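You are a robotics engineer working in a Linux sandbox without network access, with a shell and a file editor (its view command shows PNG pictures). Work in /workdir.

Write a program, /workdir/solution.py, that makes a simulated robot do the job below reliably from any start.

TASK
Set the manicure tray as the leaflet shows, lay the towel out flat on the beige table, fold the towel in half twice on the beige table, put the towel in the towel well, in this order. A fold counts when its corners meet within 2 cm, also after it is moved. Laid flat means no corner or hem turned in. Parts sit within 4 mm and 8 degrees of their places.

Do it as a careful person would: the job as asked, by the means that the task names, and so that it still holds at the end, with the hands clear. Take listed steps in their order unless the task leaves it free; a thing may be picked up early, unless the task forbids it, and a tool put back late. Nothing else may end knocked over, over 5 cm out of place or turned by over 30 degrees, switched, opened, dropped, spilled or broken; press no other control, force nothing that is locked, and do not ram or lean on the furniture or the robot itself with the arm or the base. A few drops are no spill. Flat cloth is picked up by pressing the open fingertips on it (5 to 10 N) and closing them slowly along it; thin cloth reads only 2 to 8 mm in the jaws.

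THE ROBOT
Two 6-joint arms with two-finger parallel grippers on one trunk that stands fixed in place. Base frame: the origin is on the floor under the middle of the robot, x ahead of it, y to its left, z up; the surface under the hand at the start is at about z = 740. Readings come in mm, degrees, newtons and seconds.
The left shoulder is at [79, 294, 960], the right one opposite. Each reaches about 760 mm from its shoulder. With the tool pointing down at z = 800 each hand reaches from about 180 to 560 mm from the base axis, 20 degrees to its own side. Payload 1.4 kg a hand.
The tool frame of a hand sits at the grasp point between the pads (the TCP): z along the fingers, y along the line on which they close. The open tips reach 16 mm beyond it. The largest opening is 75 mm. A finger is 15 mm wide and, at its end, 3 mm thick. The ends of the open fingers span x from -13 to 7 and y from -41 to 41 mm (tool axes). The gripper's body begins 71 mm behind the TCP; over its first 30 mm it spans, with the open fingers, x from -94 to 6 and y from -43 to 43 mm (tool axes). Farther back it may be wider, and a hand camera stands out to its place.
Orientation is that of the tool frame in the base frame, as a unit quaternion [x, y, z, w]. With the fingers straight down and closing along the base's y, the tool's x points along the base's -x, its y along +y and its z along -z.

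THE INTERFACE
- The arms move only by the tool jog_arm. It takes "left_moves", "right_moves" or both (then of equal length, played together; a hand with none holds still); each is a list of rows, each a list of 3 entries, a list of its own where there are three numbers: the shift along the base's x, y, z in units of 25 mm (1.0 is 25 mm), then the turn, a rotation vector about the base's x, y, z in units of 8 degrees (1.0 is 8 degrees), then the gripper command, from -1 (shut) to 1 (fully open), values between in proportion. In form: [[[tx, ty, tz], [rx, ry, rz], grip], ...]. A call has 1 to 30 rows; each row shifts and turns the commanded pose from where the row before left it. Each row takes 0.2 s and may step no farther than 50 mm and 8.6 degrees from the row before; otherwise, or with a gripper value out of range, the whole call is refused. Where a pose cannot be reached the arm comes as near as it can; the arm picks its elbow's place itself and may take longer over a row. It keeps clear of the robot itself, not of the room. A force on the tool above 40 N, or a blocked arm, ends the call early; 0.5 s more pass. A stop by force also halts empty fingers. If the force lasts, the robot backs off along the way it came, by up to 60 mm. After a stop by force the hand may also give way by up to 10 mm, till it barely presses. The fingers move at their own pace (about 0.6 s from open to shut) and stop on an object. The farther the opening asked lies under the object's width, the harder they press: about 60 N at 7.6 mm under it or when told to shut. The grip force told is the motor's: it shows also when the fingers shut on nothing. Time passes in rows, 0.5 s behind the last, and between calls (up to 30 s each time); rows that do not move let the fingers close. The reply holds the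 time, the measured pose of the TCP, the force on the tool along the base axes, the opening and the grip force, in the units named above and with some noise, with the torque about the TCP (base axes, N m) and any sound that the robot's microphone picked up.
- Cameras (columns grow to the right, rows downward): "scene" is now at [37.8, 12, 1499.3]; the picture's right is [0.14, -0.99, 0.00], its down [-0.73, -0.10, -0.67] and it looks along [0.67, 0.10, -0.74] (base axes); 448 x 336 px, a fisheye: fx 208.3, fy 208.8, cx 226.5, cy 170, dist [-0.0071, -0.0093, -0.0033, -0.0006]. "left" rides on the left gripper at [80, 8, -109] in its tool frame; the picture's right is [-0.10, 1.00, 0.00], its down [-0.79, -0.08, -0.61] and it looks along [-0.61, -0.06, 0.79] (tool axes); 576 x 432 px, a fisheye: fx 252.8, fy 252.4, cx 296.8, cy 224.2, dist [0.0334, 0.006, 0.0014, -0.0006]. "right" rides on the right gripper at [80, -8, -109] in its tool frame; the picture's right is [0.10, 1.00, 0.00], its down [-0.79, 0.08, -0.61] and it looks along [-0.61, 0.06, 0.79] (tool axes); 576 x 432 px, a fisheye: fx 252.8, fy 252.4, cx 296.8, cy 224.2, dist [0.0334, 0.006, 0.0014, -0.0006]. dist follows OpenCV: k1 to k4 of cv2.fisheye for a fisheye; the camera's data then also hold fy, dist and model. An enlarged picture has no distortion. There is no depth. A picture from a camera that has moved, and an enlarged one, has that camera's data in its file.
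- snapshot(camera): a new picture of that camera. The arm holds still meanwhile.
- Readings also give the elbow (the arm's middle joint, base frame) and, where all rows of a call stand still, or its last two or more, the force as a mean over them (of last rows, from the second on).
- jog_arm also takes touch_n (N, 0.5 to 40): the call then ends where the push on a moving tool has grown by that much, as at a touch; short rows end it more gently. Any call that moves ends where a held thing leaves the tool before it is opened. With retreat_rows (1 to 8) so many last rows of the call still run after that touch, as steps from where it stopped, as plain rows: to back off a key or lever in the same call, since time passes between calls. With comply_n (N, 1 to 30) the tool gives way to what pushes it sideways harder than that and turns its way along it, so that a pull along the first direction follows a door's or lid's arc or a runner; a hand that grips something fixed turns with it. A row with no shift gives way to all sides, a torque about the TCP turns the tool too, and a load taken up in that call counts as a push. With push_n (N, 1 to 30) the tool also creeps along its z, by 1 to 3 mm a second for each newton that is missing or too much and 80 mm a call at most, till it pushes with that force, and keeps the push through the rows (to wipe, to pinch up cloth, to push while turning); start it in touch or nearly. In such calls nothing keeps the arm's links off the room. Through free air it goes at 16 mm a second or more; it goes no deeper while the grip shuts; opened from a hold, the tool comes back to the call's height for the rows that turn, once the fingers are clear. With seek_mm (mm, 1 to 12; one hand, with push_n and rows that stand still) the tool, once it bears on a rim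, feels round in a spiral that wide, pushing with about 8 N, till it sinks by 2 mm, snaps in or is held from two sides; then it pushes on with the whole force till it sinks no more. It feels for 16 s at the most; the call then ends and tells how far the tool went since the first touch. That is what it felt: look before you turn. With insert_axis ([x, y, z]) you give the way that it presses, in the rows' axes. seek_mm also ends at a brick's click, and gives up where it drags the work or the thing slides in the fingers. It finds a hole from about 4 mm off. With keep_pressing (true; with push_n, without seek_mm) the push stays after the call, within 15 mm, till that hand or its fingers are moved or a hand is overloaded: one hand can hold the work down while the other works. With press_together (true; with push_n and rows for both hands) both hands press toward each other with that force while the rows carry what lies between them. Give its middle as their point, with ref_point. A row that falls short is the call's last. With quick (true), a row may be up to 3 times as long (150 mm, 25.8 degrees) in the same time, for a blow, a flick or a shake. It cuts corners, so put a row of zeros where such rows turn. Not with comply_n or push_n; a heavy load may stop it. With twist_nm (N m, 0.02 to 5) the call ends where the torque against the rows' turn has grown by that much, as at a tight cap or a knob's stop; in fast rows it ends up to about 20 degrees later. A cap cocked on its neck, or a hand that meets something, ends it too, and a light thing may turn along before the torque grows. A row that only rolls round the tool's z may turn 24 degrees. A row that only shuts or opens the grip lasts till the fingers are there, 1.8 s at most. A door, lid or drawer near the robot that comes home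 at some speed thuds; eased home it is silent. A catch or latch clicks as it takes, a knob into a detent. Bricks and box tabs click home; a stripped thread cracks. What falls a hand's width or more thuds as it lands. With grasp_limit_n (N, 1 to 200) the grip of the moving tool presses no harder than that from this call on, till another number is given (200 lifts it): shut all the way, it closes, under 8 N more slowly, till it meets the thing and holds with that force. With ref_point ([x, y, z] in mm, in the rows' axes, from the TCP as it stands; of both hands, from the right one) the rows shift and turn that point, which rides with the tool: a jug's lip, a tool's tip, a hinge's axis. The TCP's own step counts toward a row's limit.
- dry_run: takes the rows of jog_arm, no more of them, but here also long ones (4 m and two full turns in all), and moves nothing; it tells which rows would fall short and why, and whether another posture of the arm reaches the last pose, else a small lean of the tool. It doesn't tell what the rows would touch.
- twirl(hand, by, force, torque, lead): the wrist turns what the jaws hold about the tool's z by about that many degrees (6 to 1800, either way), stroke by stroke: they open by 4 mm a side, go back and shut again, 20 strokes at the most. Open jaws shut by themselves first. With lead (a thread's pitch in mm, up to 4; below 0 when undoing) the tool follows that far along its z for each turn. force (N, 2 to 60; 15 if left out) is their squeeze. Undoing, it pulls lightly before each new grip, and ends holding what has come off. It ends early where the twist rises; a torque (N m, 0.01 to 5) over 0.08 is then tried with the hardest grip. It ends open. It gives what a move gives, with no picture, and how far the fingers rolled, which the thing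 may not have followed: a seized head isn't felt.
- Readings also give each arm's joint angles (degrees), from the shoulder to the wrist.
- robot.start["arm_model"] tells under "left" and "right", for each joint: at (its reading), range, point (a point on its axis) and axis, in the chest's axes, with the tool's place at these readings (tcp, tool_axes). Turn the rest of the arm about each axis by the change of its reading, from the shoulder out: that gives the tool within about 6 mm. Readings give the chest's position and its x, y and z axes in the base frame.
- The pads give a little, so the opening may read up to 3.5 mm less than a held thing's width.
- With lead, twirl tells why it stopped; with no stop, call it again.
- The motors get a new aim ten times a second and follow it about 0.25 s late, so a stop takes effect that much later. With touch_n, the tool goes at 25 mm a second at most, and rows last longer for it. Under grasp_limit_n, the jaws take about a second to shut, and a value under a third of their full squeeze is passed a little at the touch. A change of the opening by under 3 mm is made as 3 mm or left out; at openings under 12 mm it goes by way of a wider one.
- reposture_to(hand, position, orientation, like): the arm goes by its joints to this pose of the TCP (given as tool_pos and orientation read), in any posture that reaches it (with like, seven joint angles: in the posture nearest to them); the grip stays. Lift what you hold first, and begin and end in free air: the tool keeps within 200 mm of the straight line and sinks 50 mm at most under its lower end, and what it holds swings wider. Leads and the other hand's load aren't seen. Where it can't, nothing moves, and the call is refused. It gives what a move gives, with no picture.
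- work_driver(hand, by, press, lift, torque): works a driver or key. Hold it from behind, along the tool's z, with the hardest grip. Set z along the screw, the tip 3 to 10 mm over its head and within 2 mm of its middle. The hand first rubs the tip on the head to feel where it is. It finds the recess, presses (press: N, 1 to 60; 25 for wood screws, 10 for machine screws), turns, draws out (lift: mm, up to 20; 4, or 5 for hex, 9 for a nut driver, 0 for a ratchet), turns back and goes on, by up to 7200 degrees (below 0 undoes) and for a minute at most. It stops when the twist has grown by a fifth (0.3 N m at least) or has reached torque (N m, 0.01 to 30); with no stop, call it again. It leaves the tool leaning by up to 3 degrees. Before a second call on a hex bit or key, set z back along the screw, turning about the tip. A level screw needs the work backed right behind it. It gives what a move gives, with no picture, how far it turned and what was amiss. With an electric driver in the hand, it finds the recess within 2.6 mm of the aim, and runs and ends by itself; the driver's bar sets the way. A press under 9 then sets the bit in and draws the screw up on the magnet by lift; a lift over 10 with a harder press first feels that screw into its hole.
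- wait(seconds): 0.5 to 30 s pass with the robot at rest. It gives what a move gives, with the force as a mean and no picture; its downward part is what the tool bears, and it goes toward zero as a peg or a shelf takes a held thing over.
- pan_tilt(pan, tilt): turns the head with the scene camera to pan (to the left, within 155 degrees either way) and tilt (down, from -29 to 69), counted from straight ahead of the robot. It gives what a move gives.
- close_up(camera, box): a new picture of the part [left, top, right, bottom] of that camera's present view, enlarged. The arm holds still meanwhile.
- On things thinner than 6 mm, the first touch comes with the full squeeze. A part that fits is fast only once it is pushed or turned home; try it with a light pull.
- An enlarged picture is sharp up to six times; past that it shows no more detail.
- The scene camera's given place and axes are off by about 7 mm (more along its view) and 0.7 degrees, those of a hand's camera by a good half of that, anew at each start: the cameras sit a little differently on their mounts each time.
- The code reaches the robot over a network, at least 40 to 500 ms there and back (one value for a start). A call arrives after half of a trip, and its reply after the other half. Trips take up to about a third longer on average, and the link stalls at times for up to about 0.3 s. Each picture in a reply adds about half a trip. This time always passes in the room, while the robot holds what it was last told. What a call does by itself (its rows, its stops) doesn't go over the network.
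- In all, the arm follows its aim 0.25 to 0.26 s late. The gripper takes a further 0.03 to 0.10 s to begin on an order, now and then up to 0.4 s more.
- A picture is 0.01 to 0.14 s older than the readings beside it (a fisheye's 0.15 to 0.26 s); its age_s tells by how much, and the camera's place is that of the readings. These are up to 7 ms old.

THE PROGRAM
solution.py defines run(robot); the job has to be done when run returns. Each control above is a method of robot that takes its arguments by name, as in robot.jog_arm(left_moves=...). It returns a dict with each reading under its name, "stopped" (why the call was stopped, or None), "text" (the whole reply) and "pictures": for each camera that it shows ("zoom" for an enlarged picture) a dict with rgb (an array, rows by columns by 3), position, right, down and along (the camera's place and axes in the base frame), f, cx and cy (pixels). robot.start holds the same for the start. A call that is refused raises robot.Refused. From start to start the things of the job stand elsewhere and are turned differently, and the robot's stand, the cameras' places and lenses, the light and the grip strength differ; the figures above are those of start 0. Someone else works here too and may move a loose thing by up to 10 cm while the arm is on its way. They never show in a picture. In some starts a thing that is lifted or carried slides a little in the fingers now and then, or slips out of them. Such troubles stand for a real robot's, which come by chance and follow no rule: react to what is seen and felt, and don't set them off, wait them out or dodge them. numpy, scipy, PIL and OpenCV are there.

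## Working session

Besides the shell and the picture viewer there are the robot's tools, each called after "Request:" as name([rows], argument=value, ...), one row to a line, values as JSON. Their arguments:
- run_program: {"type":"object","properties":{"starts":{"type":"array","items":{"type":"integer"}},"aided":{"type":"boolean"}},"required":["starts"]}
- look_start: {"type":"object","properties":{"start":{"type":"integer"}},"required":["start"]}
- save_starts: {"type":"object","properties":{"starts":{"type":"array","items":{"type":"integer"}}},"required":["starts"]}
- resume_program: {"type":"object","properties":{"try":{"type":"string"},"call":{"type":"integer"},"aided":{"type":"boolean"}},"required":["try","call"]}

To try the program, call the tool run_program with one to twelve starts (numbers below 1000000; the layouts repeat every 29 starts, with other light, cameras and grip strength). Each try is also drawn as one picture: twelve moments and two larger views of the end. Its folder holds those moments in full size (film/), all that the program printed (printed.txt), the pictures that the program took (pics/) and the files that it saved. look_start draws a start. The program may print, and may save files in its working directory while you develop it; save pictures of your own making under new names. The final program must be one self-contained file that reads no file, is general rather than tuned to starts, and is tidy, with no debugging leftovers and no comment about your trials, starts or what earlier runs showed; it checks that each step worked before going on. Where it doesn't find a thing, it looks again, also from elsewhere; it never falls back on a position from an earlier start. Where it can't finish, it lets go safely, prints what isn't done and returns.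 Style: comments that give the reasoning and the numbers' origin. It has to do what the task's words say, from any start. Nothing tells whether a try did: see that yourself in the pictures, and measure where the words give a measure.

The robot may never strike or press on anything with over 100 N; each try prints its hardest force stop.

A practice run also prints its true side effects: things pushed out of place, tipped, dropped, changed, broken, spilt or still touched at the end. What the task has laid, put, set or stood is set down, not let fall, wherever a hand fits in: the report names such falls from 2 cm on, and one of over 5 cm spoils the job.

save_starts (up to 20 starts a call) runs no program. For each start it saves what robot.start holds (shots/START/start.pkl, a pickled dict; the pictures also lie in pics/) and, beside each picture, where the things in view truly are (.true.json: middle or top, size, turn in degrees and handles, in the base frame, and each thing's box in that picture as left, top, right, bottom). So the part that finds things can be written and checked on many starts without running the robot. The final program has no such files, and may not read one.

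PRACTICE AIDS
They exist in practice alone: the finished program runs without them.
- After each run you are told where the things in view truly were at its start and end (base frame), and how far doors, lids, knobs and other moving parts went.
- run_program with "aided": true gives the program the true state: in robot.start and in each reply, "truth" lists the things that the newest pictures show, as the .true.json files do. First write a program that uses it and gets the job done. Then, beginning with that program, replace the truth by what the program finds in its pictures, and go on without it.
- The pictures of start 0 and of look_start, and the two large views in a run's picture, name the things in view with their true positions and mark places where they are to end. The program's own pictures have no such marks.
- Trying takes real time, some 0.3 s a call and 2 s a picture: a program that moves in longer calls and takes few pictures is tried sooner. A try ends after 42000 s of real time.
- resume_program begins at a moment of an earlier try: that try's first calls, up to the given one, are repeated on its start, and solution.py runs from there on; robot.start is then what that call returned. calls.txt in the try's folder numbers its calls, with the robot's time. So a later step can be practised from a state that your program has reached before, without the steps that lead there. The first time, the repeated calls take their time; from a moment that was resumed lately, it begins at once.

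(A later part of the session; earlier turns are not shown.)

```bash
cd /workdir && cat src/a_geom.py src/e_arm.py
```

```text
import contextlib
import math
import re
import time

import cv2
import numpy as np
from scipy import ndimage, optimize, spatial
from scipy.sparse import csgraph
from scipy.spatial.transform import Rotation

TABLE_Z = 740.0
UP = np.array([0.0, 0.0, 1.0])
DOWN_TOOL = np.diag([-1.0, 1.0, -1.0])      # fingers down, closing along the base's y


def unit(v):
    v = np.asarray(v, float)
    return v / (np.linalg.norm(v) + 1e-12)


def at(xy, z):
    return np.array([xy[0], xy[1], z], float)


def direction(v):
    return np.degrees(np.arctan2(v[..., 1], v[..., 0]))


def left_of(v):
    return np.array([-v[1], v[0]])


def rot(vec):
    """Rotation matrix of a rotation vector in radians."""
    return cv2.Rodrigues(np.asarray(vec, float).reshape(3, 1))[0]


def rotvec(R):
    return Rotation.from_matrix(R).as_rotvec()


def about(axis, deg):
    """Rotation matrices about a base axis, for one angle or an array of them."""
    c, s = np.cos(np.radians(deg)), np.sin(np.radians(deg))
    R, i, j = np.zeros(np.shape(deg) + (3, 3)), (axis + 1) % 3, (axis + 2) % 3
    R[..., axis, axis], R[..., i, i], R[..., j, j], R[..., j, i], R[..., i, j] = 1.0, c, c, s, -s
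    return R


def rx(deg):
    return about(0, deg)


def ry(deg):
    return about(1, deg)


def rz(deg):
    return about(2, deg)


def combinations(*values):
    """Every combination of the given values, as one array for each."""
    return [grid.ravel() for grid in np.meshgrid(*values, indexing="ij")]


def wrap(deg, period=360.0):
    return (deg + period / 2) % period - period / 2


def tool_R(yaw=0.0, pitch=0.0, roll=0.0):
    """Tool axes: fingers down, tipped outward by pitch and sideways by roll, then turned by yaw."""
    return rz(yaw) @ ry(np.negative(pitch)) @ rx(roll) @ DOWN_TOOL


# Link lengths and joint ranges are those of robot.start["arm_model"], moved to
# the posture in which the upper arm stands upright and the tool points down.
SIDE = {"left": 1.0, "right": -1.0}
UPPER_ARM = 264.0
FOREARM = np.array([245.0, 0.0, 60.0])
WRIST_DROP = 74.0
TCP_FROM_WRIST = np.array([44.0, 0.0, 166.3])
JOINT_LOW = np.array([-148.0, -88.0, -88.0, -178.0, -88.0, -118.0])
JOINT_HIGH = np.array([148.0, 118.0, 85.0, -2.0, 88.0, 118.0])


def forward(hand, q, links=False):
    """The tool's place and axes at six angles about the base's own axes (or at many such sets)."""
    R = rz(q[..., 0])
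    shoulder = np.array([60.0, 300.0 * SIDE[hand], 960.0]) + R[..., 0] * 20.0
    R = R @ ry(q[..., 1])
    elbow = shoulder + R[..., 2] * UPPER_ARM
    R = R @ ry(q[..., 2])
    pitch_joint = elbow + R @ FOREARM
    R = R @ ry(q[..., 3])
    wrist, outward = pitch_joint - R[..., 2] * WRIST_DROP, R[..., 0]
    R = R @ rx(q[..., 4]) @ rz(q[..., 5]) @ DOWN_TOOL
    p = wrist + R @ TCP_FROM_WRIST
    return (p, R, (shoulder, elbow, pitch_joint, wrist, outward)) if links else (p, R)


def inverse(hand, p, R):
    """Joint angles (elbow up) for tool poses. One out of reach gives a straight elbow."""
    w = p - R @ TCP_FROM_WRIST - np.array([60.0, 300.0 * SIDE[hand], 960.0])
    q1 = np.arctan2(w[..., 1], w[..., 0])
    M = rz(-np.degrees(q1)) @ R @ DOWN_TOOL
    q5 = np.arcsin(np.clip(-M[..., 1, 2], -1, 1))
    pitch = np.arctan2(M[..., 0, 2], M[..., 2, 2])
    q6 = np.arctan2(M[..., 1, 0], M[..., 1, 1])
    r = np.hypot(w[..., 0], w[..., 1]) - 20.0 + WRIST_DROP * np.sin(pitch)
    z = w[..., 2] + WRIST_DROP * np.cos(pitch)
    fore = math.hypot(FOREARM[0], FOREARM[2])
    c = np.clip((r * r + z * z - UPPER_ARM ** 2 - fore ** 2) / (2 * UPPER_ARM * fore), -1, 1)
    bend = np.arccos(c)
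    q2 = np.arctan2(r, z) - np.arctan2(fore * np.sin(bend), UPPER_ARM + fore * c)
    q3 = bend - math.atan2(FOREARM[0], FOREARM[2])
    return np.degrees(np.stack([q1, q2, q3, pitch - q2 - q3, q5, q6], -1))


def joint_margin(q):
    """Degrees to the nearest joint limit; a nearly straight elbow counts as one."""
    bend = q[..., 2] + math.degrees(math.atan2(FOREARM[0], FOREARM[2]))
    return np.minimum(np.minimum(q - JOINT_LOW, JOINT_HIGH - q).min(-1), (bend - 14.0) / 2)


class Trouble(Exception):
    """A step did not work; the caller looks again and retries, or gives up."""


class NoWay(Trouble):
    """A move was not begun, because no clear way for it was found."""


def between(a, b, t):
    """The pose a fraction t of the way from pose a to pose b."""
    return a[0] + (b[0] - a[0]) * t, rot(rotvec(b[1] @ a[1].T) * t) @ a[1]


def pose_gap(a, b):
    cos = (np.sum(a[1] * b[1]) - 1) / 2
    return np.linalg.norm(b[0] - a[0]), math.degrees(math.acos(max(-1.0, min(1.0, cos))))


def line(poses, step, turn=6.0):
    """Poses along straight lines through the given ones, one for each row of 0.2 s."""
    out = []
    for a, b in zip(poses[:-1], poses[1:]):
        mm, deg = pose_gap(a, b)
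        n = int(max(mm / step, deg / turn)) + 1
        out += [between(a, b, (i + 1) / n) for i in range(n)]
    return out


def grip_for(opening):
    return float(np.clip(opening / 37.5 - 1, -1, 1))


# Friction leaves each joint about this many degrees behind its command, and each
# gives way like a spring of so many N m per radian; both were read off the arm.
FRICTION_LAG = np.array([0.25, 1.1, 0.9, 0.7, 0.85, 0.85])
STIFFNESS = np.array([80.0, 80.0, 80.0, 10.0, 10.0, 10.0])
EMPTY = 1.5                                     # jaws that read less than this hold nothing
TIP = 16.0                                      # the fingertips' reach beyond the TCP
# Corrections of an arm, all found anew from pictures of the tray: six joint zeros, their
# play and their sag (degrees), the shift (mm) and lean (degrees) of the arm's foot, and the
# shift and turn of the camera on its mount. Their usual values, and their spread:
CORRECTION_START = np.r_[np.zeros(6), -0.16, -0.08, -0.03, -0.02, -0.12, -0.08,
                         -0.1, 0.25, 0.35, -0.85, -0.5, 0.0, 0.0, 0.0, 0.0, 0.0, -1.0, np.zeros(6)]
CORRECTION_SPREAD = np.r_[[3.0] * 6, [0.06] * 6, [0.3] * 6, [5.0] * 3, [0.4] * 2, [3.5] * 3, [0.35] * 3]


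def corrected_joints(q, lean, fix):
    """True joint angles from those read: each joint sags in step with the weight's lever on it."""
    r = np.radians(q)
    pitch = r[1] + r[2] + r[3]
    lever = np.array([r[0], math.sin(r[1]), math.cos(r[1] + r[2]), math.sin(pitch), math.sin(r[4]) * math.cos(pitch),
                      math.sin(pitch) * math.sin(r[5]) + math.cos(pitch) * math.cos(r[5]) * math.sin(r[4])])
    return q + fix[:6] + fix[6:12] * lean + fix[12:18] * lever


def footing(hand, fix):
    """Turn and shift that take the arm's own frame to the frame of the table."""
    foot, R = np.array([60.0, 300.0 * SIDE[hand], 900.0]), rx(fix[21]) @ ry(fix[22])
    return R, foot + fix[18:21] - R @ foot


def drive(plans, **options):
    """Plays commanded joint angles and grips, {arm: (commands, grips)}, for one arm or both."""
    arms = list(plans)
    todo = [{arm: (forward(arm.hand, plans[arm][0][k]), float(plans[arm][1][k])) for arm in arms}
            for k in range(len(plans[arms[0]][0]))]
    while todo:
        steps, last = [], {arm: (arm.command, arm.grip) for arm in arms}
        for step in todo:
            # A row may be 50 mm and 8.6 degrees long at the most.
            n = int(max(max(mm / 48.0, deg / 8.3) for mm, deg in (pose_gap(last[arm][0], step[arm][0]) for arm in arms))) + 1
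            steps += [{arm: (between(last[arm][0], step[arm][0], (i + 1) / n), step[arm][1]) for arm in arms} for i in range(n)]
            last = step
        count = math.ceil(len(steps) / math.ceil(len(steps) / 30))
        moves = {arm.hand + "_moves": jog_rows(arm.command, [step[arm] for step in steps[:count]]) for arm in arms}
        reply = arms[0].robot.jog_arm(**moves, **options)
        for arm in arms:
            arm.command, arm.grip = steps[count - 1][arm]
            arm.read(reply)
        why = reply.get("stopped") or next((text for name, text in reply.items() if "out of reach" in name), None)
        if why:
            for arm in (arms[0], arms[0].other):
                arm.resume(reply)
            # Cloth that settles in the jaws ends a call just as a thing that falls out does.
            if "left the tool" not in why or min(arm.opening for arm in arms) < EMPTY:
                raise Trouble("the arm stopped: %s" % why)
            count = int(re.search(r"row (\d+)", why).group(1))
        todo = steps[count:]


def allowed(ways):
    """Whether the robot's self-check passes these runs of true joint angles, {arm: joints}."""
    moves = {}
    for arm, joints in ways.items():
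        picks = np.linspace(0, len(joints) - 1, min(len(joints), 30)).round().astype(int)
        moves[arm.hand + "_moves"] = jog_rows(arm.command, [(forward(arm.hand, arm.to_reading(joints[k])), arm.grip) for k in picks])
    try:
        return "would meet" not in arm.robot.dry_run(**moves)["text"]
    except arm.robot.Refused:
        return True


def jog_rows(pose, steps):
    rows = []
    for (p, R), grip in steps:
        rows.append([((p - pose[0]) / 25).tolist(), (np.degrees(rotvec(R @ pose[1].T)) / 8).tolist(), grip])
        pose = p, R
    return rows


class Arm:
    """Moves one arm through true poses, making up for its reading errors and its friction."""

    def __init__(self, robot, hand):
        self.robot, self.hand, self.other = robot, hand, None
        self.set_fix(CORRECTION_START.copy())
        self.grip = 1.0
        self.load = np.zeros((0, 4))            # spheres (tool axes, radius) over what it carries
        self.command = self._read_pose(robot.start)
        self.lead = np.zeros(6)                 # how far the command runs ahead of each joint
        self.read(robot.start)
        view = View(robot.start["pictures"][hand])
        p, R = self.command
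        self.mount = R.T @ (view.p - p), R.T @ view.R

    def set_fix(self, fix):
        self.fix, self.foot = fix, footing(self.hand, fix)

    def _read_pose(self, reply):
        return (np.array(reply[self.hand + "_tool_pos"], float),
                Rotation.from_quat(reply[self.hand + "_orientation"]).as_matrix())

    def read(self, reply):
        self.reply = {name: value for name, value in reply.items() if name.startswith(self.hand)}
        self.q = inverse(self.hand, *self._read_pose(reply))
        self.lag = inverse(self.hand, *self.command) - self.q
        self.opening = float(reply[self.hand + "_opening"])
        self.force = np.array(reply[self.hand + "_contact_force"], float)

    def resume(self, reply):
        """A stop of either arm leaves both commands unknown; gives the present pose as a new one."""
        self.command, self.lead = self._read_pose(reply), np.zeros(6)
        try:
            reply = self.robot.reposture_to(hand=self.hand, position=self.command[0].tolist(),
                                            orientation=list(reply[self.hand + "_orientation"]),
                                            like=list(reply[self.hand + "_joint angles"]))
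        except self.robot.Refused:
            pass
        self.read(reply)

    @property
    def lean(self):
        """Which way each joint's play is taken up, from -1 to 1."""
        return np.clip(self.lag / (0.6 * FRICTION_LAG), -1, 1)

    def joints(self):
        return corrected_joints(self.q, self.lean, self.fix)

    def forward(self, q):
        p, axes = forward(self.hand, np.asarray(q))
        return p @ self.foot[0].T + self.foot[1], self.foot[0] @ axes

    def inverse(self, p, axes):
        return inverse(self.hand, (p - self.foot[1]) @ self.foot[0], self.foot[0].T @ axes)

    def pose(self):
        return self.forward(self.joints())

    def heading(self, p):
        return math.degrees(math.atan2(p[1] - 300.0 * SIDE[self.hand], p[0] - 60.0))

    def camera_in_tool(self, fix=None):
        fix = self.fix if fix is None else fix
        return self.mount[0] + fix[23:26], rot(np.radians(fix[26:29])) @ self.mount[1]

    def to_reading(self, q_true, lean=0.0):
        return q_true - (corrected_joints(q_true, lean, self.fix) - q_true)

    def margin(self, q):
        """Degrees left to the nearest joint limit at true joint angles, less for poses out of reach."""
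        return joint_margin(q - self.fix[:6])

    def commands(self, joints, start=None):
        """Commands that lead each joint through true angles by most of its friction lag."""
        out, last = [], self.joints() if start is None else start
        for q in joints:
            moving = np.abs(q - last) > 0.04
            self.lead = np.where(moving, 0.8 * FRICTION_LAG * np.sign(q - last), self.lead)
            last = np.where(moving, q, last)
            out.append(np.clip(self.to_reading(q, self.lead / FRICTION_LAG) + self.lead, JOINT_LOW + [1, 1, 20, 1, 1, 1], JOINT_HIGH - 1))
        return out

    def play(self, joints, opening=None, still=1, **options):
        commands = self.commands(joints)
        commands += commands[-1:] * still
        drive({self: (commands, [self.grip if opening is None else grip_for(opening)] * len(commands))}, **options)

    def solve(self, poses):
        joints = self.inverse(*map(np.array, zip(*poses)))
        if self.margin(joints).min() < -2:
            raise NoWay("a pose on the way is out of reach")
        return list(joints)

    def through(self, poses, step=25.0, turn=6.0, opening=None, still=1, **options):
        """Straight lines from where the tool is through true poses; step is mm a row."""
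        self.play(self.solve(line([self.pose()] + list(poses), step, turn)), opening, still, **options)

    def curve(self, corners, step=35.0, start=None):
        """Joint angles on straight lines in joint space, easing in and out."""
        joints, last = [], self.joints() if start is None else start
        for q in corners:
            mm, deg = pose_gap(forward(self.hand, last), forward(self.hand, q))
            n = int(1.3 * max(mm / step, deg / 7.0, np.abs(q - last).max() / 8.0)) + 1
            joints += [last + (q - last) * (k - 0.08 * math.sin(2 * math.pi * k)) for k in np.arange(1, n + 1) / n]
            last = q
        return joints

    def swing(self, corners, opening=None, step=35.0):
        self.play(self.curve(corners, step), opening)

    def settle(self, p, R, mm=0.8, tries=5):
        """Brings the tool at rest to a true pose in free air, joint by joint."""
        want = self.solve([(p, R)])[0]
        for _ in range(tries):
            far, deg = pose_gap(self.pose(), (p, R))
            if far < mm and deg < 0.6 * mm:
                break
            miss = want - self.joints()
            # A joint that is already pulled the right way needs only the missing
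            # angle; one that has to turn back must cross its dead band first.
            pulled = self.lag * np.sign(miss) > 0.6 * FRICTION_LAG
            lead = np.where(pulled, self.lag, 0.8 * FRICTION_LAG * np.sign(miss))
            there = np.abs(miss) < np.array([0.05, 0.05, 0.06, 0.12, 0.15, 0.25])
            self.lead = np.where(there, 0.7 * self.lag, lead)
            drive({self: ([self.q + np.where(there, 0.0, miss) + self.lead] * 2, [self.grip] * 2)})
        return pose_gap(self.pose(), (p, R))[0]

    def pressing(self, force):
        """How far each joint's command must run ahead to push with this force at the fingertips."""
        q = self.joints()
        p, R = self.forward(q + np.vstack([np.zeros(6), 0.01 * np.eye(6)]))
        tips = p + R[..., 2] * TIP
        torque = (tips[1:] - tips[0]) @ np.asarray(force, float) / math.radians(0.01) / 1000
        return np.degrees(torque / STIFFNESS)

    def jaws(self, opening, rows=2, **options):
        """Sets the opening in mm while the arm holds still."""
        self.grip = grip_for(opening)
        still = [[[0, 0, 0], [0, 0, 0], self.grip]] * rows
        self.read(self.robot.jog_arm(**{self.hand + "_moves": still}, **options))
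        return self.opening

    def _placed(self, pic):
        view = View(pic)
        p, R = self.pose()
        mount_p, mount_R = self.camera_in_tool()
        view.p, view.R = p + R @ mount_p, R @ mount_R
        return view

    def look(self):
        """A picture from the hand's camera, with the camera's corrected place."""
        return self._placed(self.robot.snapshot(camera=self.hand)["pictures"][self.hand])

    def look_closely(self, view, points, border=12):
        """An enlarged picture of the part of a view that holds these points."""
        box = box_around(view, points, border, 96)
        return self._placed(self.robot.close_up(camera=self.hand, box=box)["pictures"]["zoom"])


def box_around(view, points, border, least):
    """A square box inside the picture; least is the side at which enlarging stays sharp."""
    px = view.project(points)
    low, high = px.min(0), px.max(0)
    size = np.array(view.rgb.shape[1::-1], float)
    half = min(max((high - low).max() / 2 + border, least / 2), size.min() / 2 - 1)
    middle = np.clip((low + high) / 2, half, size - half - 1)
    return [int(round(v)) for v in np.r_[middle - half, middle + half]]
```

```bash
cd /workdir && cat src/j_set.py
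```

```text
ORDER = ("lotion", "cleanser", "block", "file", "cup", "jar", "pot", "pusher")      # the leaflet's steps 2 to 5, two parts each
PAD = np.array([-2.0, 0.0, 4.0])                # where a part's axis crosses the pads (tool axes)
# Where to feel for a hole, in mm along and across the camera's sight: a picture tells least along it.
# The holes' play and chamfers take up 2.5 mm either way.
PECKS = ((0, 0), (3.5, 0), (-3.5, 0), (0, 0), (7, 0), (-7, 0), (2, 3), (-2, -3), (-2, 3), (2, -3), (10, 0), (-10, 0))


class Grasps:
    """The ways to hold a shape, as tool poses in its own axes, by kind and by turn.

    The pads close across its axis, the hand leaning from it by some angle. The turns
    of one kind look alike, so it may be taken with one of them and set down with another."""

    def __init__(self, shape):
        self.turns = np.arange(0, 360, 15 if shape.depth is None else 90 if shape.depth == 1 else 180)
        leans = (-135, -120, -105, -90, -75, -55, -45, -30, -15, 0, 15, 30, 42, 52, 62, 75, 90, 105, 120, 135)
        side, lean, height = combinations((0, 90) if len(self.turns) == 2 else (0,), leans, shape.grips)
        self.R = rz(side[:, None] + self.turns) @ (ry(-lean) @ DOWN_TOOL)[:, None]
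        self.p = height[:, None, None] * UP - self.R @ PAD
        self.width = 2 * np.where(side, *shape.half)
        # The hand backs off till its tips are past the end or the side, and a little more.
        cos, sin = np.abs(np.cos(np.radians(lean))) + 1e-6, np.abs(np.sin(np.radians(lean))) + 1e-6
        to_end = np.where(np.abs(lean) < 90, shape.height - height, height)
        self.back = np.maximum(np.minimum(to_end / cos, (shape.half[0] + 8 * cos) / sin) + 32, 48)
        # With a lean of 15 degrees the camera sees both the part's foot and the tray well.
        self.cost = np.minimum(0.008 * (lean - 15) ** 2, 45) + 0.25 * side + 0.1 * np.abs(height - shape.height / 2)


class Move:
    """A planned way to take a part: the tool's pose, the part's width in the jaws and their opening
    round it, how far the hand backs off, and where the part is to go."""

    def __init__(self, cost, arm=None, part=None, pose=None, width=0.0, opening=0.0, back=0.0, goal=None):
        self.cost, self.arm, self.part, self.pose, self.goal = cost, arm, part, pose, goal
        self.width, self.opening, self.back = width, opening, back

    def hover(self):
        return self.pose[0] - self.back * self.pose[1][:, 2], self.pose[1]


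class Setting:
    """Puts the parts in their holes."""

    def __init__(self, rig):
        self.rig, self.room, self.finder = rig, rig.room, Finder(rig)
        self.held = None                        # the part in the hand, in the tool's axes
        self.failures = dict.fromkeys(ORDER, 0)

    def hole(self, name, tray=None):
        R, p = tray or tray_pose(self.rig.tray)
        return Thing(SHAPES[name], p + R @ at(HOLES[name], TRAY_FLOOR), R)

    def is_set(self, name):
        part = self.finder.parts.get(name)
        return bool(part) and np.linalg.norm(part.p - self.hole(name).p) < 6 and part.tilt < 7

    def filled(self):
        return [name for name in ORDER if self.is_set(name)]

    def follow_tray(self):
        """Looks whether the tray has been moved; what stands in it has then gone along."""
        rig, filled = self.rig, self.filled()
        place = tray_place(rig.find_tray(filled))
        if (np.abs(wrap(place - rig.tray)) > [3.0, 3.0, 1.0]).any():
            rig.set_tray(place)
            for name in filled:
                self.finder.note(name, self.hole(name))

    def rate(self, arm, name, p, R, opening, back, most):
        """Tool poses round a part, raised by up to most mm till the tips clear what is under them, and their costs."""
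        tips = p[:, None] + np.transpose(combinations([-9, 6], np.r_[-1, -0.6, 0.6, 1] * (opening / 2 + 3), [TIP])) @ np.swapaxes(R, 1, 2)
        rise = np.maximum((self.room.floor(tips, 2.0) + 1.5 - tips[..., 2]).max(1), 0)
        p, cost, away = p + rise[:, None] * UP, 1.5 * rise + 999 * (rise > most), back[:, None] * R[..., 2]
        for k, point in enumerate((p, p - away / 2, p - away, p + 45 * UP)):
            joints = arm.inverse(point, R)
            cost[arm.margin(joints) < 3] = 999
            some = cost < 300
            if some.any():
                gaps, shapes = self.room.gaps_to_things(arm, joints[some], opening, (name,) + LOW_THINGS)
                gaps = np.minimum(gaps, gaps_between(shapes, self.room.other_arm(arm)))
                low = (shapes[0][0][..., 2] - shapes[1] - self.room.floor(shapes[0][0], 2.0)).min(1)
                cost[some] += (strain(arm, joints[some]) + 0.12 * np.clip(18 - gaps, 0, None) ** 2) * (1, 0.3, 0.3, 0.3)[k]
                cost[some] += 999 * ((gaps < 2.5) | (low < 1))
        return p, cost

    def rate_grasps(self, arm, name, part, room, most):
        grasps = Grasps(part.shape)
        if 0 < part.tilt < 8:
            # What leans in a holder is straightened by the jaws; held aslant it would jam there.
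            part = Thing(part.shape, part.at(HOLE_DEPTH / 2) - HOLE_DEPTH / 2 * UP, rot(np.cross(part.R[:, 2], UP)) @ part.R)
        p, R = part.p + grasps.p @ part.R.T, part.R @ grasps.R
        p, cost = self.rate(arm, name, p.reshape(-1, 3), R.reshape(-1, 3, 3), grasps.width.max() + 2 * room,
                            np.repeat(grasps.back, len(grasps.turns)), most)
        return p.reshape(grasps.p.shape), R, cost.reshape(grasps.p.shape[:2])

    def plan(self, name, part, goal, arms, stay=0.1):
        """The best way for one of these arms to take the part so that it can also set it down at goal.

        stay is the cost of each degree that the arm has to turn for it."""
        shape, best = part.shape, Move(300.0)
        grasps, parts = Grasps(shape), [part]
        # After each failure other grasps get a chance.
        liking = grasps.cost + np.random.default_rng(self.failures[name]).uniform(0, 12 * self.failures[name], len(grasps.cost))
        if shape.depth is None:
            across = unit(np.cross(part.R[:, 2], -UP if part.tilt > 8 else [1, 0, 0]))
            parts = [Thing(shape, part.p, np.c_[np.cross(across, part.R[:, 2]), across, part.R[:, 2]])]
        elif shape.depth == 1 and part.tilt > 45:
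            parts.append(Thing(shape, part.at(shape.height), part.R @ rx(180)))
        for arm in arms:
            setting = liking + self.rate_grasps(arm, name, goal, 5.0, 6.0 if goal.tilt < 45 else 14.0)[2].min(1) + 20 * (arm.hand == "left")
            for part, room in ((part, room) for part in parts for room in (9.0, 5.0) if setting.min() + 4 * (9 - room) < best.cost):
                p, R, cost = self.rate_grasps(arm, name, part, room, 14.0 if shape.half[1] < 8 else 8.0)
                cost += setting[:, None] + 4 * (9 - room) + np.minimum(stay * np.abs(arm.inverse(p, R) - arm.joints()).max(-1), 60)
                k = np.unravel_index(cost.argmin(), cost.shape)
                if cost[k] < best.cost:
                    best = Move(cost[k], arm, part, (p[k], R[k]), grasps.width[k[0]], 2 * (shape.half[0] + room), grasps.back[k[0]], goal)
        return best

    def stops(self, name):
        """Places in the empty towel well where a part can be stood, or laid, to be taken anew."""
        shape, (R, p) = SHAPES[name], tray_pose(self.rig.tray)
        spots = [p + R @ at(WELL_CENTRE + [u, 0], TRAY_FLOOR) for u in (-45, 45)]
        stood = [Thing(shape, spot, rz(turn)) for spot in spots for turn in (0, 45)[:1 + (shape.depth == 1)] if shape.half.min() > 10]
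        middle = p + R @ at(WELL_CENTRE, TRAY_FLOOR + shape.half[1])
        return stood + [Thing(shape, middle - axes[:, 2] * shape.height / 2, axes) for axes in rz(np.arange(0, 360, 45)) @ ry(90) @ rz(90)]

    def choose(self, name):
        """The best next move for a part: into its hole, or else to a stop from where it can go there."""
        part, hole, arms = self.finder.parts[name], self.hole(name), list(self.rig.arms.values())[::-1]
        best = self.plan(name, part, hole, arms)
        least = best.cost if best.arm else 500.0
        for stop in self.stops(name):
            # Setting down and taking anew is a risk of its own, the more so for a part that lies.
            detour = 80 + 50 * (stop.tilt > 45) + 100 * (part.shape.half[1] < 8)
            first = self.plan(name, part, stop, arms) if detour < least else best
            if first.arm and first.cost + detour < least:
                second = self.plan(name, stop, hole, arms)
                if second.arm and first.cost + detour + second.cost < least:
                    least, best = first.cost + detour + second.cost, first
        return best

    def look_again(self, arm, name):
        """Refits the part and its neighbours from the hand, which makes up for the arm's own errors there."""
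        finder, sight = self.finder, self.finder.hand_sight(arm)
        for other, part in list(finder.parts.items()):
            if other == name or part and not self.is_set(other) and np.linalg.norm(part.middle - finder.parts[name].middle) < 110:
                found = finder.rested(part, [finder.closer(arm, sight, part) if other == name else sight])
                if found.quality > SEEN - 0.05:
                    finder.note(other, found)
                elif other == name:
                    raise Trouble("the %s is no longer there" % name)
        return finder.parts[name]

    def pick(self, name, move):
        """Takes the part and lifts it; returns the move as it was made."""
        arm, shape = move.arm, SHAPES[name]
        for _ in range(3):
            hover = arm.inverse(*move.hover())
            wide = next((mm for mm in (75.0, 55.0) if mm > move.opening and self.room.gaps(arm, [hover], mm)[0] > 10), move.opening)
            self.room.travel(arm, hover, wide, then=[arm.inverse(*move.pose)])
            arm.jaws(wide)
            move = self.plan(name, self.look_again(arm, name), move.goal, [arm], stay=3.0)
            if not move.arm:
                raise Trouble("the hand cannot get at the %s" % name)
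            if (np.array(pose_gap(arm.pose(), move.hover())) < (15, 10)).all():
                break
        else:
            raise Trouble("the %s looks different from each side" % name)
        p, R = move.pose
        arm.through([move.hover()], opening=move.opening, still=2)
        arm.through([(p - (move.back - 12) * R[:, 2], R)], step=10.0)
        arm.settle(p - (move.back - 12) * R[:, 2], R, mm=1.2, tries=3)
        arm.through([(p - 5 * R[:, 2], R)], step=8.0)
        arm.settle(p, R, mm=1.0, tries=3)
        if move.part.tilt > 80 and shape.half[1] < 8:
            self.lower(arm, p - 4 * UP, R)
        # 22 N hold the heaviest bottle firmly and don't harm plastic; the block is foam.
        width = arm.jaws(0, rows=6, grasp_limit_n=8 if name == "block" else 22)
        if not max(EMPTY, 0.5 * move.width) < width < move.width + 4:
            self.release(arm, move.opening, move.back)
            raise Trouble("the jaws did not close on the %s" % name)
        # Closing has moved the part into the plane between the pads.
        p, R = arm.pose()
        axes, middle = R.T @ move.part.R, (move.part.middle - p) @ R * [1, 0, 1]
        axes = rot(np.cross(axes[:, 2], unit(axes[:, 2] * [1, 0, 1]))) @ axes
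        self.hold(arm, Thing(shape, middle - axes[:, 2] * shape.height / 2, axes))
        self.finder.note(name, None)
        # If it jams in its holder, the board's weight holds the soft arm back by 10 mm and more.
        arm.through([(p + 14 * UP, R)], step=4.0, still=2)
        if arm.pose()[0][2] < p[2] + 7 - 3 * (shape.half[1] > 8):
            arm.through([(p, R)], step=4.0)
            self.release(arm, move.opening, move.back)
            raise Trouble("the %s is stuck" % name)
        arm.through([(p + 45 * UP, R)], step=7.0, still=2)
        return move

    def hold(self, arm, held):
        radius = np.linalg.norm(held.shape.half) if held.shape.depth else held.shape.half[0]
        self.held = held
        arm.load = np.array([np.r_[held.at(z), radius + 1] for z in np.linspace(0.6 * radius, held.shape.height - 0.6 * radius, 6)])

    def see_held(self, arm):
        """Measures how the part sits in the fingers; returns the wide sight.

        It can only have slid along itself and swung about the pads. As one view leaves much open,
        a pose far from the last one is believed only if it fits clearly better."""
        if arm.opening < EMPTY:
            raise Trouble("the part has slipped out of the hand")
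        (p, R), held, sight = arm.pose(), self.held, self.finder.hand_sight(arm)
        part, pad = Thing(held.shape, p + R @ held.p, R @ held.R), p + R @ PAD
        close = [self.finder.closer(arm, sight, part)]
        prior = spread(np.c_[np.cross(R[:, 1], part.R[:, 2]), R[:, 1], part.R[:, 2]], (1.5, 1, 4), (1, 3, 1))
        found = part.fitted(close, prior, (3, 2, 1.5, 1.5))
        swings = R @ ry(np.arange(-40, 41, 10)) @ R.T
        other = max((Thing(part.shape, pad + swing @ (part.at(slide) - pad), swing @ part.R).fitted(close, prior / 4, (5, 3, 2, 1.5))
                     for swing in swings for slide in (-16, -8, 0, 8)), key=lambda thing: thing.quality)
        if other.quality > 1.15 * found.quality + 0.03:
            found = other
        if found.quality > SEEN:
            self.hold(arm, Thing(part.shape, (found.p - p) @ R, R.T @ found.R))
        return sight

    def tool_for(self, goal, turn):
        R = goal.R @ rz(turn) @ self.held.R.T
        return goal.p - R @ self.held.p, R

    def release(self, arm, opening, back):
        self.held, arm.load = None, np.zeros((0, 4))
        arm.jaws(opening, rows=4, grasp_limit_n=200)
        p, R = arm.pose()
        arm.through([(p - back * R[:, 2], R)], step=9.0, still=2)

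    def put(self, name, move, goal):
        """Brings the held part to goal, its hole or a stop, and lets go there."""
        arm, turns, opening = move.arm, Grasps(goal.shape).turns, move.width + 10
        in_hole = np.linalg.norm(goal.p - self.hole(name).p) < 1
        self.see_held(arm)
        load, arm.load = arm.load, np.zeros((0, 4))
        p, R = self.tool_for(goal, turns)
        raised, cost = self.rate(arm, name, p, R, opening, np.full(len(turns), move.back), 9.0 if in_hole else 17.0)
        k, arm.load = (cost + 0.05 * np.abs(arm.inverse(p, R) - arm.joints()).max(1)).argmin(), load
        if cost[k] > 300:
            raise NoWay("the %s cannot be set down as it is held" % name)
        # Where the fingertips would meet the tray first, the part is let go those few mm above its floor.
        p, R, short = p[k], R[k], raised[k, 2] - p[k, 2]
        self.room.travel(arm, arm.inverse(p + 45 * UP, R), step=25.0, then=[arm.inverse(p, R)])
        for peck in PECKS:
            for _ in range(3):
                arm.through([(p + (HOLE_DEPTH + 12) * UP, R)], step=8.0, still=3)
                sight, before = self.see_held(arm), (p, R)
                goal = self.hole(name, self.see_tray(sight, name)) if in_hole else goal
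                p, R = self.tool_for(goal, turns[k])
                if (np.array(pose_gap(before, (p, R))) < (5, 3)).all():
                    break
            ahead = unit((goal.p - sight.view.p)[:2])
            aim = p + at(peck[0] * ahead + peck[1] * left_of(ahead), 0)
            arm.through([(aim + (HOLE_DEPTH + 5) * UP, R)], step=4.0)
            arm.settle(aim + (HOLE_DEPTH + 4) * UP, R, mm=0.7)
            # The first stage ends 7 mm under the rim, so a miss presses with a few newtons only.
            if self.lower(arm, aim + max(HOLE_DEPTH - 7, short) * UP, R) and self.lower(arm, aim + (short or -1) * UP, R):
                self.release(arm, opening, move.back)
                return self.finder.note(name, goal)
        arm.through([(p + 45 * UP, R)], step=8.0)
        raise NoWay("the %s does not go down into its place" % name)

    def see_tray(self, sight, name):
        """The tray's axes and origin as this hand sees them, or else the head, if the hand sees too little."""
        rig, filled = self.rig, self.filled() + [name]
        fit = fit_tray(sight.view, rig.tray, filled, near=True)
        if fit.count >= 60 and fit.share >= 0.45:
            return sight.view.R @ fit.R, sight.view.p + sight.view.R @ fit.t
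        rig.overview()
        if fit_tray(rig.close_view(rig.tray_corners()), rig.tray, filled, near=True).count < 100:
            raise Trouble("the tray is not where it was")
        return tray_pose(rig.tray)

    def lower(self, arm, p, R):
        """Lowers the tool to this pose, pushing a little if it stays short; tells whether it got there."""
        way = arm.commands(arm.solve(line([arm.pose(), (p, R)], 3.0)))
        drive({arm: (way + way[-1:], [arm.grip] * (len(way) + 1))})
        for newtons in (2, 5):
            if arm.pose()[0][2] - p[2] > 3:
                drive({arm: ([way[-1] + arm.pressing([0, 0, -newtons])] * 2, [arm.grip] * 2)})
        return arm.pose()[0][2] - p[2] < 4

    def recover(self, name, move):
        """After a mishap with the part still in the hand: tries its hole once more, as the tray may have
        been moved, and else sets it down in the well or where it came from."""
        arm = move.arm
        with contextlib.suppress(Trouble):
            p, R = arm.pose()
            arm.through([(p + 30 * UP, R)], step=8.0)
        with contextlib.suppress(Trouble):
            self.rig.rest_both()
            self.follow_tray()
        stops = self.stops(name)
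        for goal in [self.hole(name)] + (stops + [move.part] if move.part.shape.half[1] > 8 else [move.part] + stops):
            with contextlib.suppress(Trouble):
                return self.put(name, move, goal)
        self.held, arm.load = None, np.zeros((0, 4))
        arm.jaws(75, rows=4, grasp_limit_n=200)

    def advance(self, names):
        """Moves the first of these parts that a hand can get at; one that is hemmed in waits for its neighbours."""
        for name in names:
            move = self.choose(name) if self.finder.parts[name] else Move(300.0)
            if move.arm:
                break
        else:
            print("Tray: no hand can get at the", ", ".join(names))
            return self.failures.update({name: self.failures[name] + 2 for name in names})
        try:
            move = self.pick(name, move)
            self.put(name, move, move.goal)
        except Trouble as trouble:
            print("Tray:", trouble)
            self.failures[name] += 1
            if self.held:
                self.recover(name, move)

    def set_all(self):
        """Sets the tray; before each part the head checks all of them. Returns those that are not in their holes."""
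        for _ in range(40):
            try:
                self.rig.rest_both()
                self.follow_tray()
                self.finder.find_board()
                if "leaflet" not in self.room.solids:
                    self.finder.find_leaflet()
                for name in self.finder.survey([name for name in ORDER if self.failures[name] < 8]):
                    self.failures[name] += 3
                names = [name for name in ORDER if not self.is_set(name) and self.failures[name] < 8]
                if not names:
                    break
                self.advance(names)
            except Trouble as trouble:
                print("Tray:", trouble)
        return [name for name in ORDER if not self.is_set(name)]
```

```bash
cd /workdir && cat src/f_room.py && cat tools/dev.py | head -80
```

```text
def hand_shape():
    """Spheres (x, y, z, radius; tool axes) over the shut gripper, and how each moves as it opens.

    A finger is a wedge: its back edge slants to x = -94 and it thickens from 3 to 33 mm."""
    spheres = []
    for z, back in ((16, -9), (8, -14), (-1, -21), (-10, -30), (-19, -40), (-28, -52), (-37, -70), (-46, -94), (-57, -94)):
        for x in np.linspace(back, 6, int((6 - back) / 13) + 2):
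            spheres += [(x, side * y, z, 0, side) for y in (0, 3 + 0.4 * (16 - z)) for side in (-0.5, 0.5)]
    spheres = [(x, 2 * y, z, r, side) for x, y, z, r, side in spheres]
    spheres += [(x, y, -73, 14, 0) for x in (-82, -56, -30, -6) for y in (-33, -11, 11, 33)]       # rail
    spheres += [(-44, 0, z, 31, 0) for z in (-100, -130, -160)] + [(-82, 0, -100, 18, 0)]          # motors
    spheres += [(x, 0, -124, 12, 0) for x in (10, 35, 60)] + [(88, y, -120, 17, 0) for y in (-8, 8)]  # camera
    return np.array(spheres, float)


HAND_SHAPE = hand_shape()
LOW_THINGS = ("board", "file holder", "pusher holder", "tray")


def arm_shapes(arm, joints, opening):
    """Spheres over the hand, what it carries and the links, for each set of joint angles.

    The centres come twice: where they truly are, and where the robot reads them to be."""
    own = np.vstack([HAND_SHAPE[:, :3] + HAND_SHAPE[:, 4:] * [0, opening, 0], arm.load[:, :3]])
    both = np.array([joints, np.subtract(joints, arm.fix[:6])])
    p, R, (shoulder, elbow, joint, wrist, outward) = forward(arm.hand, both, links=True)
    links = [wrist + 35 * outward, wrist + 62 * outward, joint, joint + 45 * outward, (shoulder + 2 * elbow) / 3]
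    links += [elbow + t * (joint - elbow) for t in (0.0, 0.2, 0.4, 0.6, 0.8)]
    centres = np.concatenate([own @ np.swapaxes(R, -1, -2) + p[..., None, :], np.stack(links, -2)], -2)
    centres[0] = centres[0] @ arm.foot[0].T + arm.foot[1]
    return centres, np.r_[HAND_SHAPE[:, 3], arm.load[:, 3], 36, 36, 44, 36, 44, 52, 48, 44, 42, 42]


def gaps_to(solids, centres, radii):
    gaps, middles = np.full(len(centres), 999.0), centres[:, :len(HAND_SHAPE)].mean(1)
    for solid in solids:
        # The whole hand lies within 170 mm of its middle; farther things can only meet the links.
        near = solid.distance(middles) < 230
        gaps = np.minimum(gaps, (solid.distance(centres[:, -10:]) - radii[-10:]).min(1))
        if near.any():
            gaps[near] = np.minimum(gaps[near], (solid.distance(centres[near]) - radii).min(1))
    return gaps


def gaps_between(shapes, other):
    """Gaps from many postures of one arm to one of the other, less 10 mm for their sway.

    The robot's self-check keeps a hand some 20 to 30 mm farther off the other arm's links."""
    def coarse(centres, radii):
        # Every fifth of the fingers' points will do for this.
        some = (radii > 0) | (np.arange(len(radii)) % 5 == 0)
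        return centres[..., some, :], (radii + np.r_[np.zeros(len(radii) - 10), [16] * 5, [26] * 5])[some]

    (own, radii), (far, far_radii) = coarse(*shapes), coarse(*other)
    apart = [(spatial.distance.cdist(a.reshape(-1, 3), b) - far_radii).min(1) for a, b in zip(own, far)]
    return (np.min(apart, 0).reshape(-1, len(radii)) - radii).min(1) - 10


def nearness(gaps):
    """Cost of coming near things; under 6 mm it outweighs all else."""
    return 0.04 * np.clip(25 - gaps, 0, None) ** 2 + 1000 * (gaps < 6)


def strain(arm, joints):
    """Cost of coming near the joints' limits."""
    return 0.15 * np.clip(10 - arm.margin(np.asarray(joints)), 0, None) ** 2


class Solid:
    """A box, or a cylinder about its own z, that the arms keep clear of."""

    def __init__(self, centre, R, half, cylinder=False):
        self.centre, self.R, self.half, self.cylinder = np.array(centre, float), R, np.array(half, float), cylinder

    def distance(self, points):
        d = np.abs((points - self.centre) @ self.R)
        if self.cylinder:
            d = np.stack([np.hypot(d[..., 0], d[..., 1]) - self.half[0], d[..., 2] - self.half[2]], -1)
        else:
            d = d - self.half
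        return np.linalg.norm(np.maximum(d, 0), axis=-1) + np.minimum(d.max(-1), 0)


def upright_box(low, high):
    return Solid((np.array(low) + high) / 2, np.eye(3), (np.array(high) - low) / 2)


class Room:
    """What stands around the arms, and ways between it."""

    def __init__(self, arms):
        self.arms = arms
        self.solids = {}
        self.caution = 0.0
        # The robot's own beam, mast and arm feet, as far as its self-check keeps an arm off them.
        self.body = [upright_box([-100, -440, 745], [163, 440, 856]), Solid([10, 0, 1200], np.eye(3), [63, 63, 400], True)]
        self.body += [Solid([60, 300 * side, 920], np.eye(3), [60, 60, 75], True) for side in SIDE.values()]

    @contextlib.contextmanager
    def careful(self, mm):
        """Meanwhile every gap counts as so much less; for ways that the self-check has refused."""
        self.caution = mm
        try:
            yield
        finally:
            self.caution = 0.0

    def floor(self, points, margin):
        """Height of the table, or of the low things on it, under these points; edges count margin mm wider."""
        height = np.full(points.shape[:-1], TABLE_Z)
        for name in LOW_THINGS:
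            if name in self.solids:
                solid = self.solids[name]
                own = (points[..., :2] - solid.centre[:2]) @ solid.R[:2, :2]
                height[(np.abs(own) < solid.half[:2] + margin).all(-1)] = solid.centre[2] + solid.half[2]
                if name == "tray":
                    height[(np.abs(own - WELL_CENTRE) < WELL_HALF - margin).all(-1)] = TABLE_Z + TRAY_FLOOR
        return height

    def other_arm(self, arm):
        centres, radii = arm_shapes(arm.other, [arm.other.joints()], arm.other.opening)
        return centres[:, 0], radii

    def gaps(self, arm, joints, opening, skip=()):
        """For each set of joint angles the least distance to anything, the other arm included."""
        gaps, shapes = self.gaps_to_things(arm, joints, opening, skip)
        return np.minimum(gaps, gaps_between(shapes, self.other_arm(arm)) - self.caution)

    def gaps_to_things(self, arm, joints, opening, skip=()):
        (centres, read), radii = shapes = arm_shapes(arm, joints, opening)
        # The fingertips have to work near the table, so there the gap counts from their
        # own level: it is only asked that the rest of the hand stays higher up.
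        slack = np.zeros(len(radii))
        slack[:len(HAND_SHAPE)] = np.clip(HAND_SHAPE[:, 2] + 40, 0, 56) * 0.5
        slack[len(HAND_SHAPE):len(HAND_SHAPE) + len(arm.load)] = 30
        # The self-check goes by the joints' readings, not by their true angles.
        return np.min([(centres[..., 2] - radii + slack).min(1) - TABLE_Z,
                       gaps_to([solid for name, solid in self.solids.items() if name not in skip], centres, radii) - self.caution / 3,
                       gaps_to(self.body, centres, radii) + 12, gaps_to(self.body, read, radii) - 4 - self.caution], 0), shapes

    def route(self, arm, goal, opening, start=None, skip=(), keep=25.0):
        """Corners in joint space of a short way to goal that keeps so many mm off things.

        The shortest way through a set of likely and random postures is tried leg by leg."""
        start = arm.joints() if start is None else start
        ends = self.gaps(arm, [start, goal], opening, skip)
        ends_p = arm.forward([start, goal])[0]

        def clear(joints):
            away = np.linalg.norm(arm.forward(joints)[0][:, None] - ends_p, axis=2)
            need = np.minimum(keep, (np.minimum(ends, 12.0) - 3.0 + 0.1 * away).min(1))
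            return self.gaps(arm, joints, opening, skip) >= need

        def raised(q, mm):
            p, R = arm.forward(q)
            for lean in (0, 15, 30):
                heading = rz(arm.heading(p))
                up = arm.inverse(p + mm * UP, heading @ ry(-lean) @ heading.T @ R)
                if arm.margin(up) > 2:
                    return up
            return q

        if clear(arm.curve([goal], 25.0, start)).all():
            return [goal]
        rng = np.random.default_rng(0)
        vias = [raised(q, mm) for q in (start, (start + goal) / 2, goal) for mm in (40, 90, 160)]
        vias += [np.array([q[0], -10, -5, -20, 0, q[5]]) for q in (start, goal)]
        vias += [start + (goal - start) * rng.uniform() + rng.normal(0, 0.3 + k / 70, 6) * [20, 20, 20, 25, 20, 40]
                 - [0, 12, 0, 0, 0, 0] for k in range(90)]
        vias += [arm.inverse(p + rng.normal(0, 50, 3) + 50 * UP, R) for p, R in map(arm.forward, (start, goal)) for _ in range(25)]
        vias = np.array(vias)[arm.margin(np.array(vias)) > 2]
        nodes = np.vstack([start, goal, vias[clear(vias)]])
        cost = spatial.distance.squareform(spatial.distance.pdist(nodes * [1, 1, 1, 0.6, 0.6, 0.3]) + 8.0)
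        tried = set()
        for _ in range(60):
            before = csgraph.dijkstra(cost, indices=1, return_predecessors=True)[1]
            if before[0] < 0:
                break
            way = [0]
            while way[-1] != 1:
                way.append(before[way[-1]])
            for a, b in zip(way[:-1], way[1:]):
                if (a, b) not in tried and not clear(arm.curve([nodes[b]], 25.0, nodes[a])).all():
                    cost[a, b] = cost[b, a] = 0.0
                    break
                tried.add((a, b))
            else:
                return list(nodes[way[1:]])
        if keep < 25:
            raise NoWay("no clear way for the %s arm" % arm.hand)
        first, last = (self.way_out(arm, q, opening, skip) for q in (start, goal))
        return first[1:] + self.route(arm, last[-1], opening, first[-1], skip, 12.0) + last[-2::-1]

    def way_out(self, arm, q, opening, skip):
        """Small steps out of a tight place, each to where the arm is freest."""
        rng, way, gap = np.random.default_rng(0), [q], self.gaps(arm, [q], opening, skip)[0]
        for _ in range(14):
            tries = np.array([t for t in way[-1] + rng.normal(0, 1, (60, 6)) * [1.2, 1.5, 2, 3, 3, 4] if arm.margin(t) > 0] or way[-1:])
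            gaps = self.gaps(arm, tries, opening, skip)
            if gap > 50 or gaps.max() <= gap:
                break
            way, gap = way + [tries[gaps.argmax()]], gaps.max()
        return way

    def travel(self, arm, goal, opening=None, step=35.0, skip=(), then=()):
        """Goes to goal on a way that the self-check passes, as it must the joint angles that then follow."""
        for caution in (0.0, 12.0, 30.0):
            with self.careful(caution):
                corners = self.route(arm, goal, max(arm.opening, opening or 0.0), skip=skip)
            if allowed({arm: arm.curve(corners, step) + list(then)}):
                return arm.swing(corners, opening, step)
        raise NoWay("the %s arm would meet the robot itself" % arm.hand)


# ---- development only
import pickle, base64, sys
np.set_printoptions(precision=1, suppress=True, linewidth=170)
class Counted:
    def __init__(s, robot, n=0):
        s._r = robot; s.n = n; s.start = robot.start; s.Refused = robot.Refused; s.truth = {}; s.t=0
        s._note(robot.start)
    def _note(s, r):
        for t in (r.get('truth') or []): s.truth[t['name']] = t
        s.t = r.get('time_s', s.t)
    def __getattr__(s, name):
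        if name.startswith('_'): raise AttributeError(name)
        def f(**kw):
            s.n += 1
            r = getattr(s._r, name)(**kw); s._note(r); s.last = r
            return r
        return f
class _P(pickle.Pickler):
    def persistent_id(s, o): return 'robot' if isinstance(o, Counted) else None
    def reducer_override(s, o):
        if type(o).__module__ not in ('builtins', 'numpy') and not isinstance(o, type) and type(o).__name__ in globals() and hasattr(o, '__dict__'):
            return (str, ('',)) if False else NotImplemented
        return NotImplemented
def flat(o, memo):
    if isinstance(o, Counted): return ('@robot',)
    if id(o) in memo: return ('@ref', id(o))
    if type(o).__name__ in globals() and hasattr(o, '__dict__'):
        memo[id(o)] = o
        return ('@obj', type(o).__name__, id(o), {k: flat(v, memo) for k, v in o.__dict__.items() if not callable(v)})
    if isinstance(o, dict): return ('@dict', [(flat(k, memo), flat(v, memo)) for k, v in o.items()])
    if isinstance(o, list): return [flat(v, memo) for v in o]
    if isinstance(o, tuple): return ('@tup', [flat(v, memo) for v in o])
    return o
def unflat(o, robot, memo):
    if isinstance(o, tuple):
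        if o[0] == '@robot': return robot
        if o[0] == '@ref': return memo[o[1]]
        if o[0] == '@dict': return dict([(unflat(k, robot, memo), unflat(v, robot, memo)) for k, v in o[1]])
        if o[0] == '@tup': return tuple(unflat(v, robot, memo) for v in o[1])
        x = object.__new__(globals()[o[1]]); memo[o[2]] = x
        for k, v in o[3].items(): x.__dict__[k] = unflat(v, robot, memo)
        return x
    if isinstance(o, dict): return {k: unflat(v, robot, memo) for k, v in o.items()}
    if isinstance(o, list): return [unflat(v, robot, memo) for v in o]
    return o
def checkpoint(robot, name, obj):
    pickle.dump((robot.n, flat(obj, {})), open('ck_%s.pkl' % name, 'wb'))
def restore(robot):
    import zlib
    n, o = pickle.loads(zlib.decompress(base64.b64decode(STATE)))
    robot.n = n
    o = unflat(o, robot, {}); rig = getattr(o, 'rig', o); a, b = rig.arms.values(); a.other, b.other = b, a
    for x in (a, b):
        if not hasattr(x, 'reply'): x.read(robot.wait(seconds=0.5))
    return o
_log = open('log.txt', 'w')
_print = print
def print(*a, **k):
    _print(*a, **k, file=_log); _log.flush()
```

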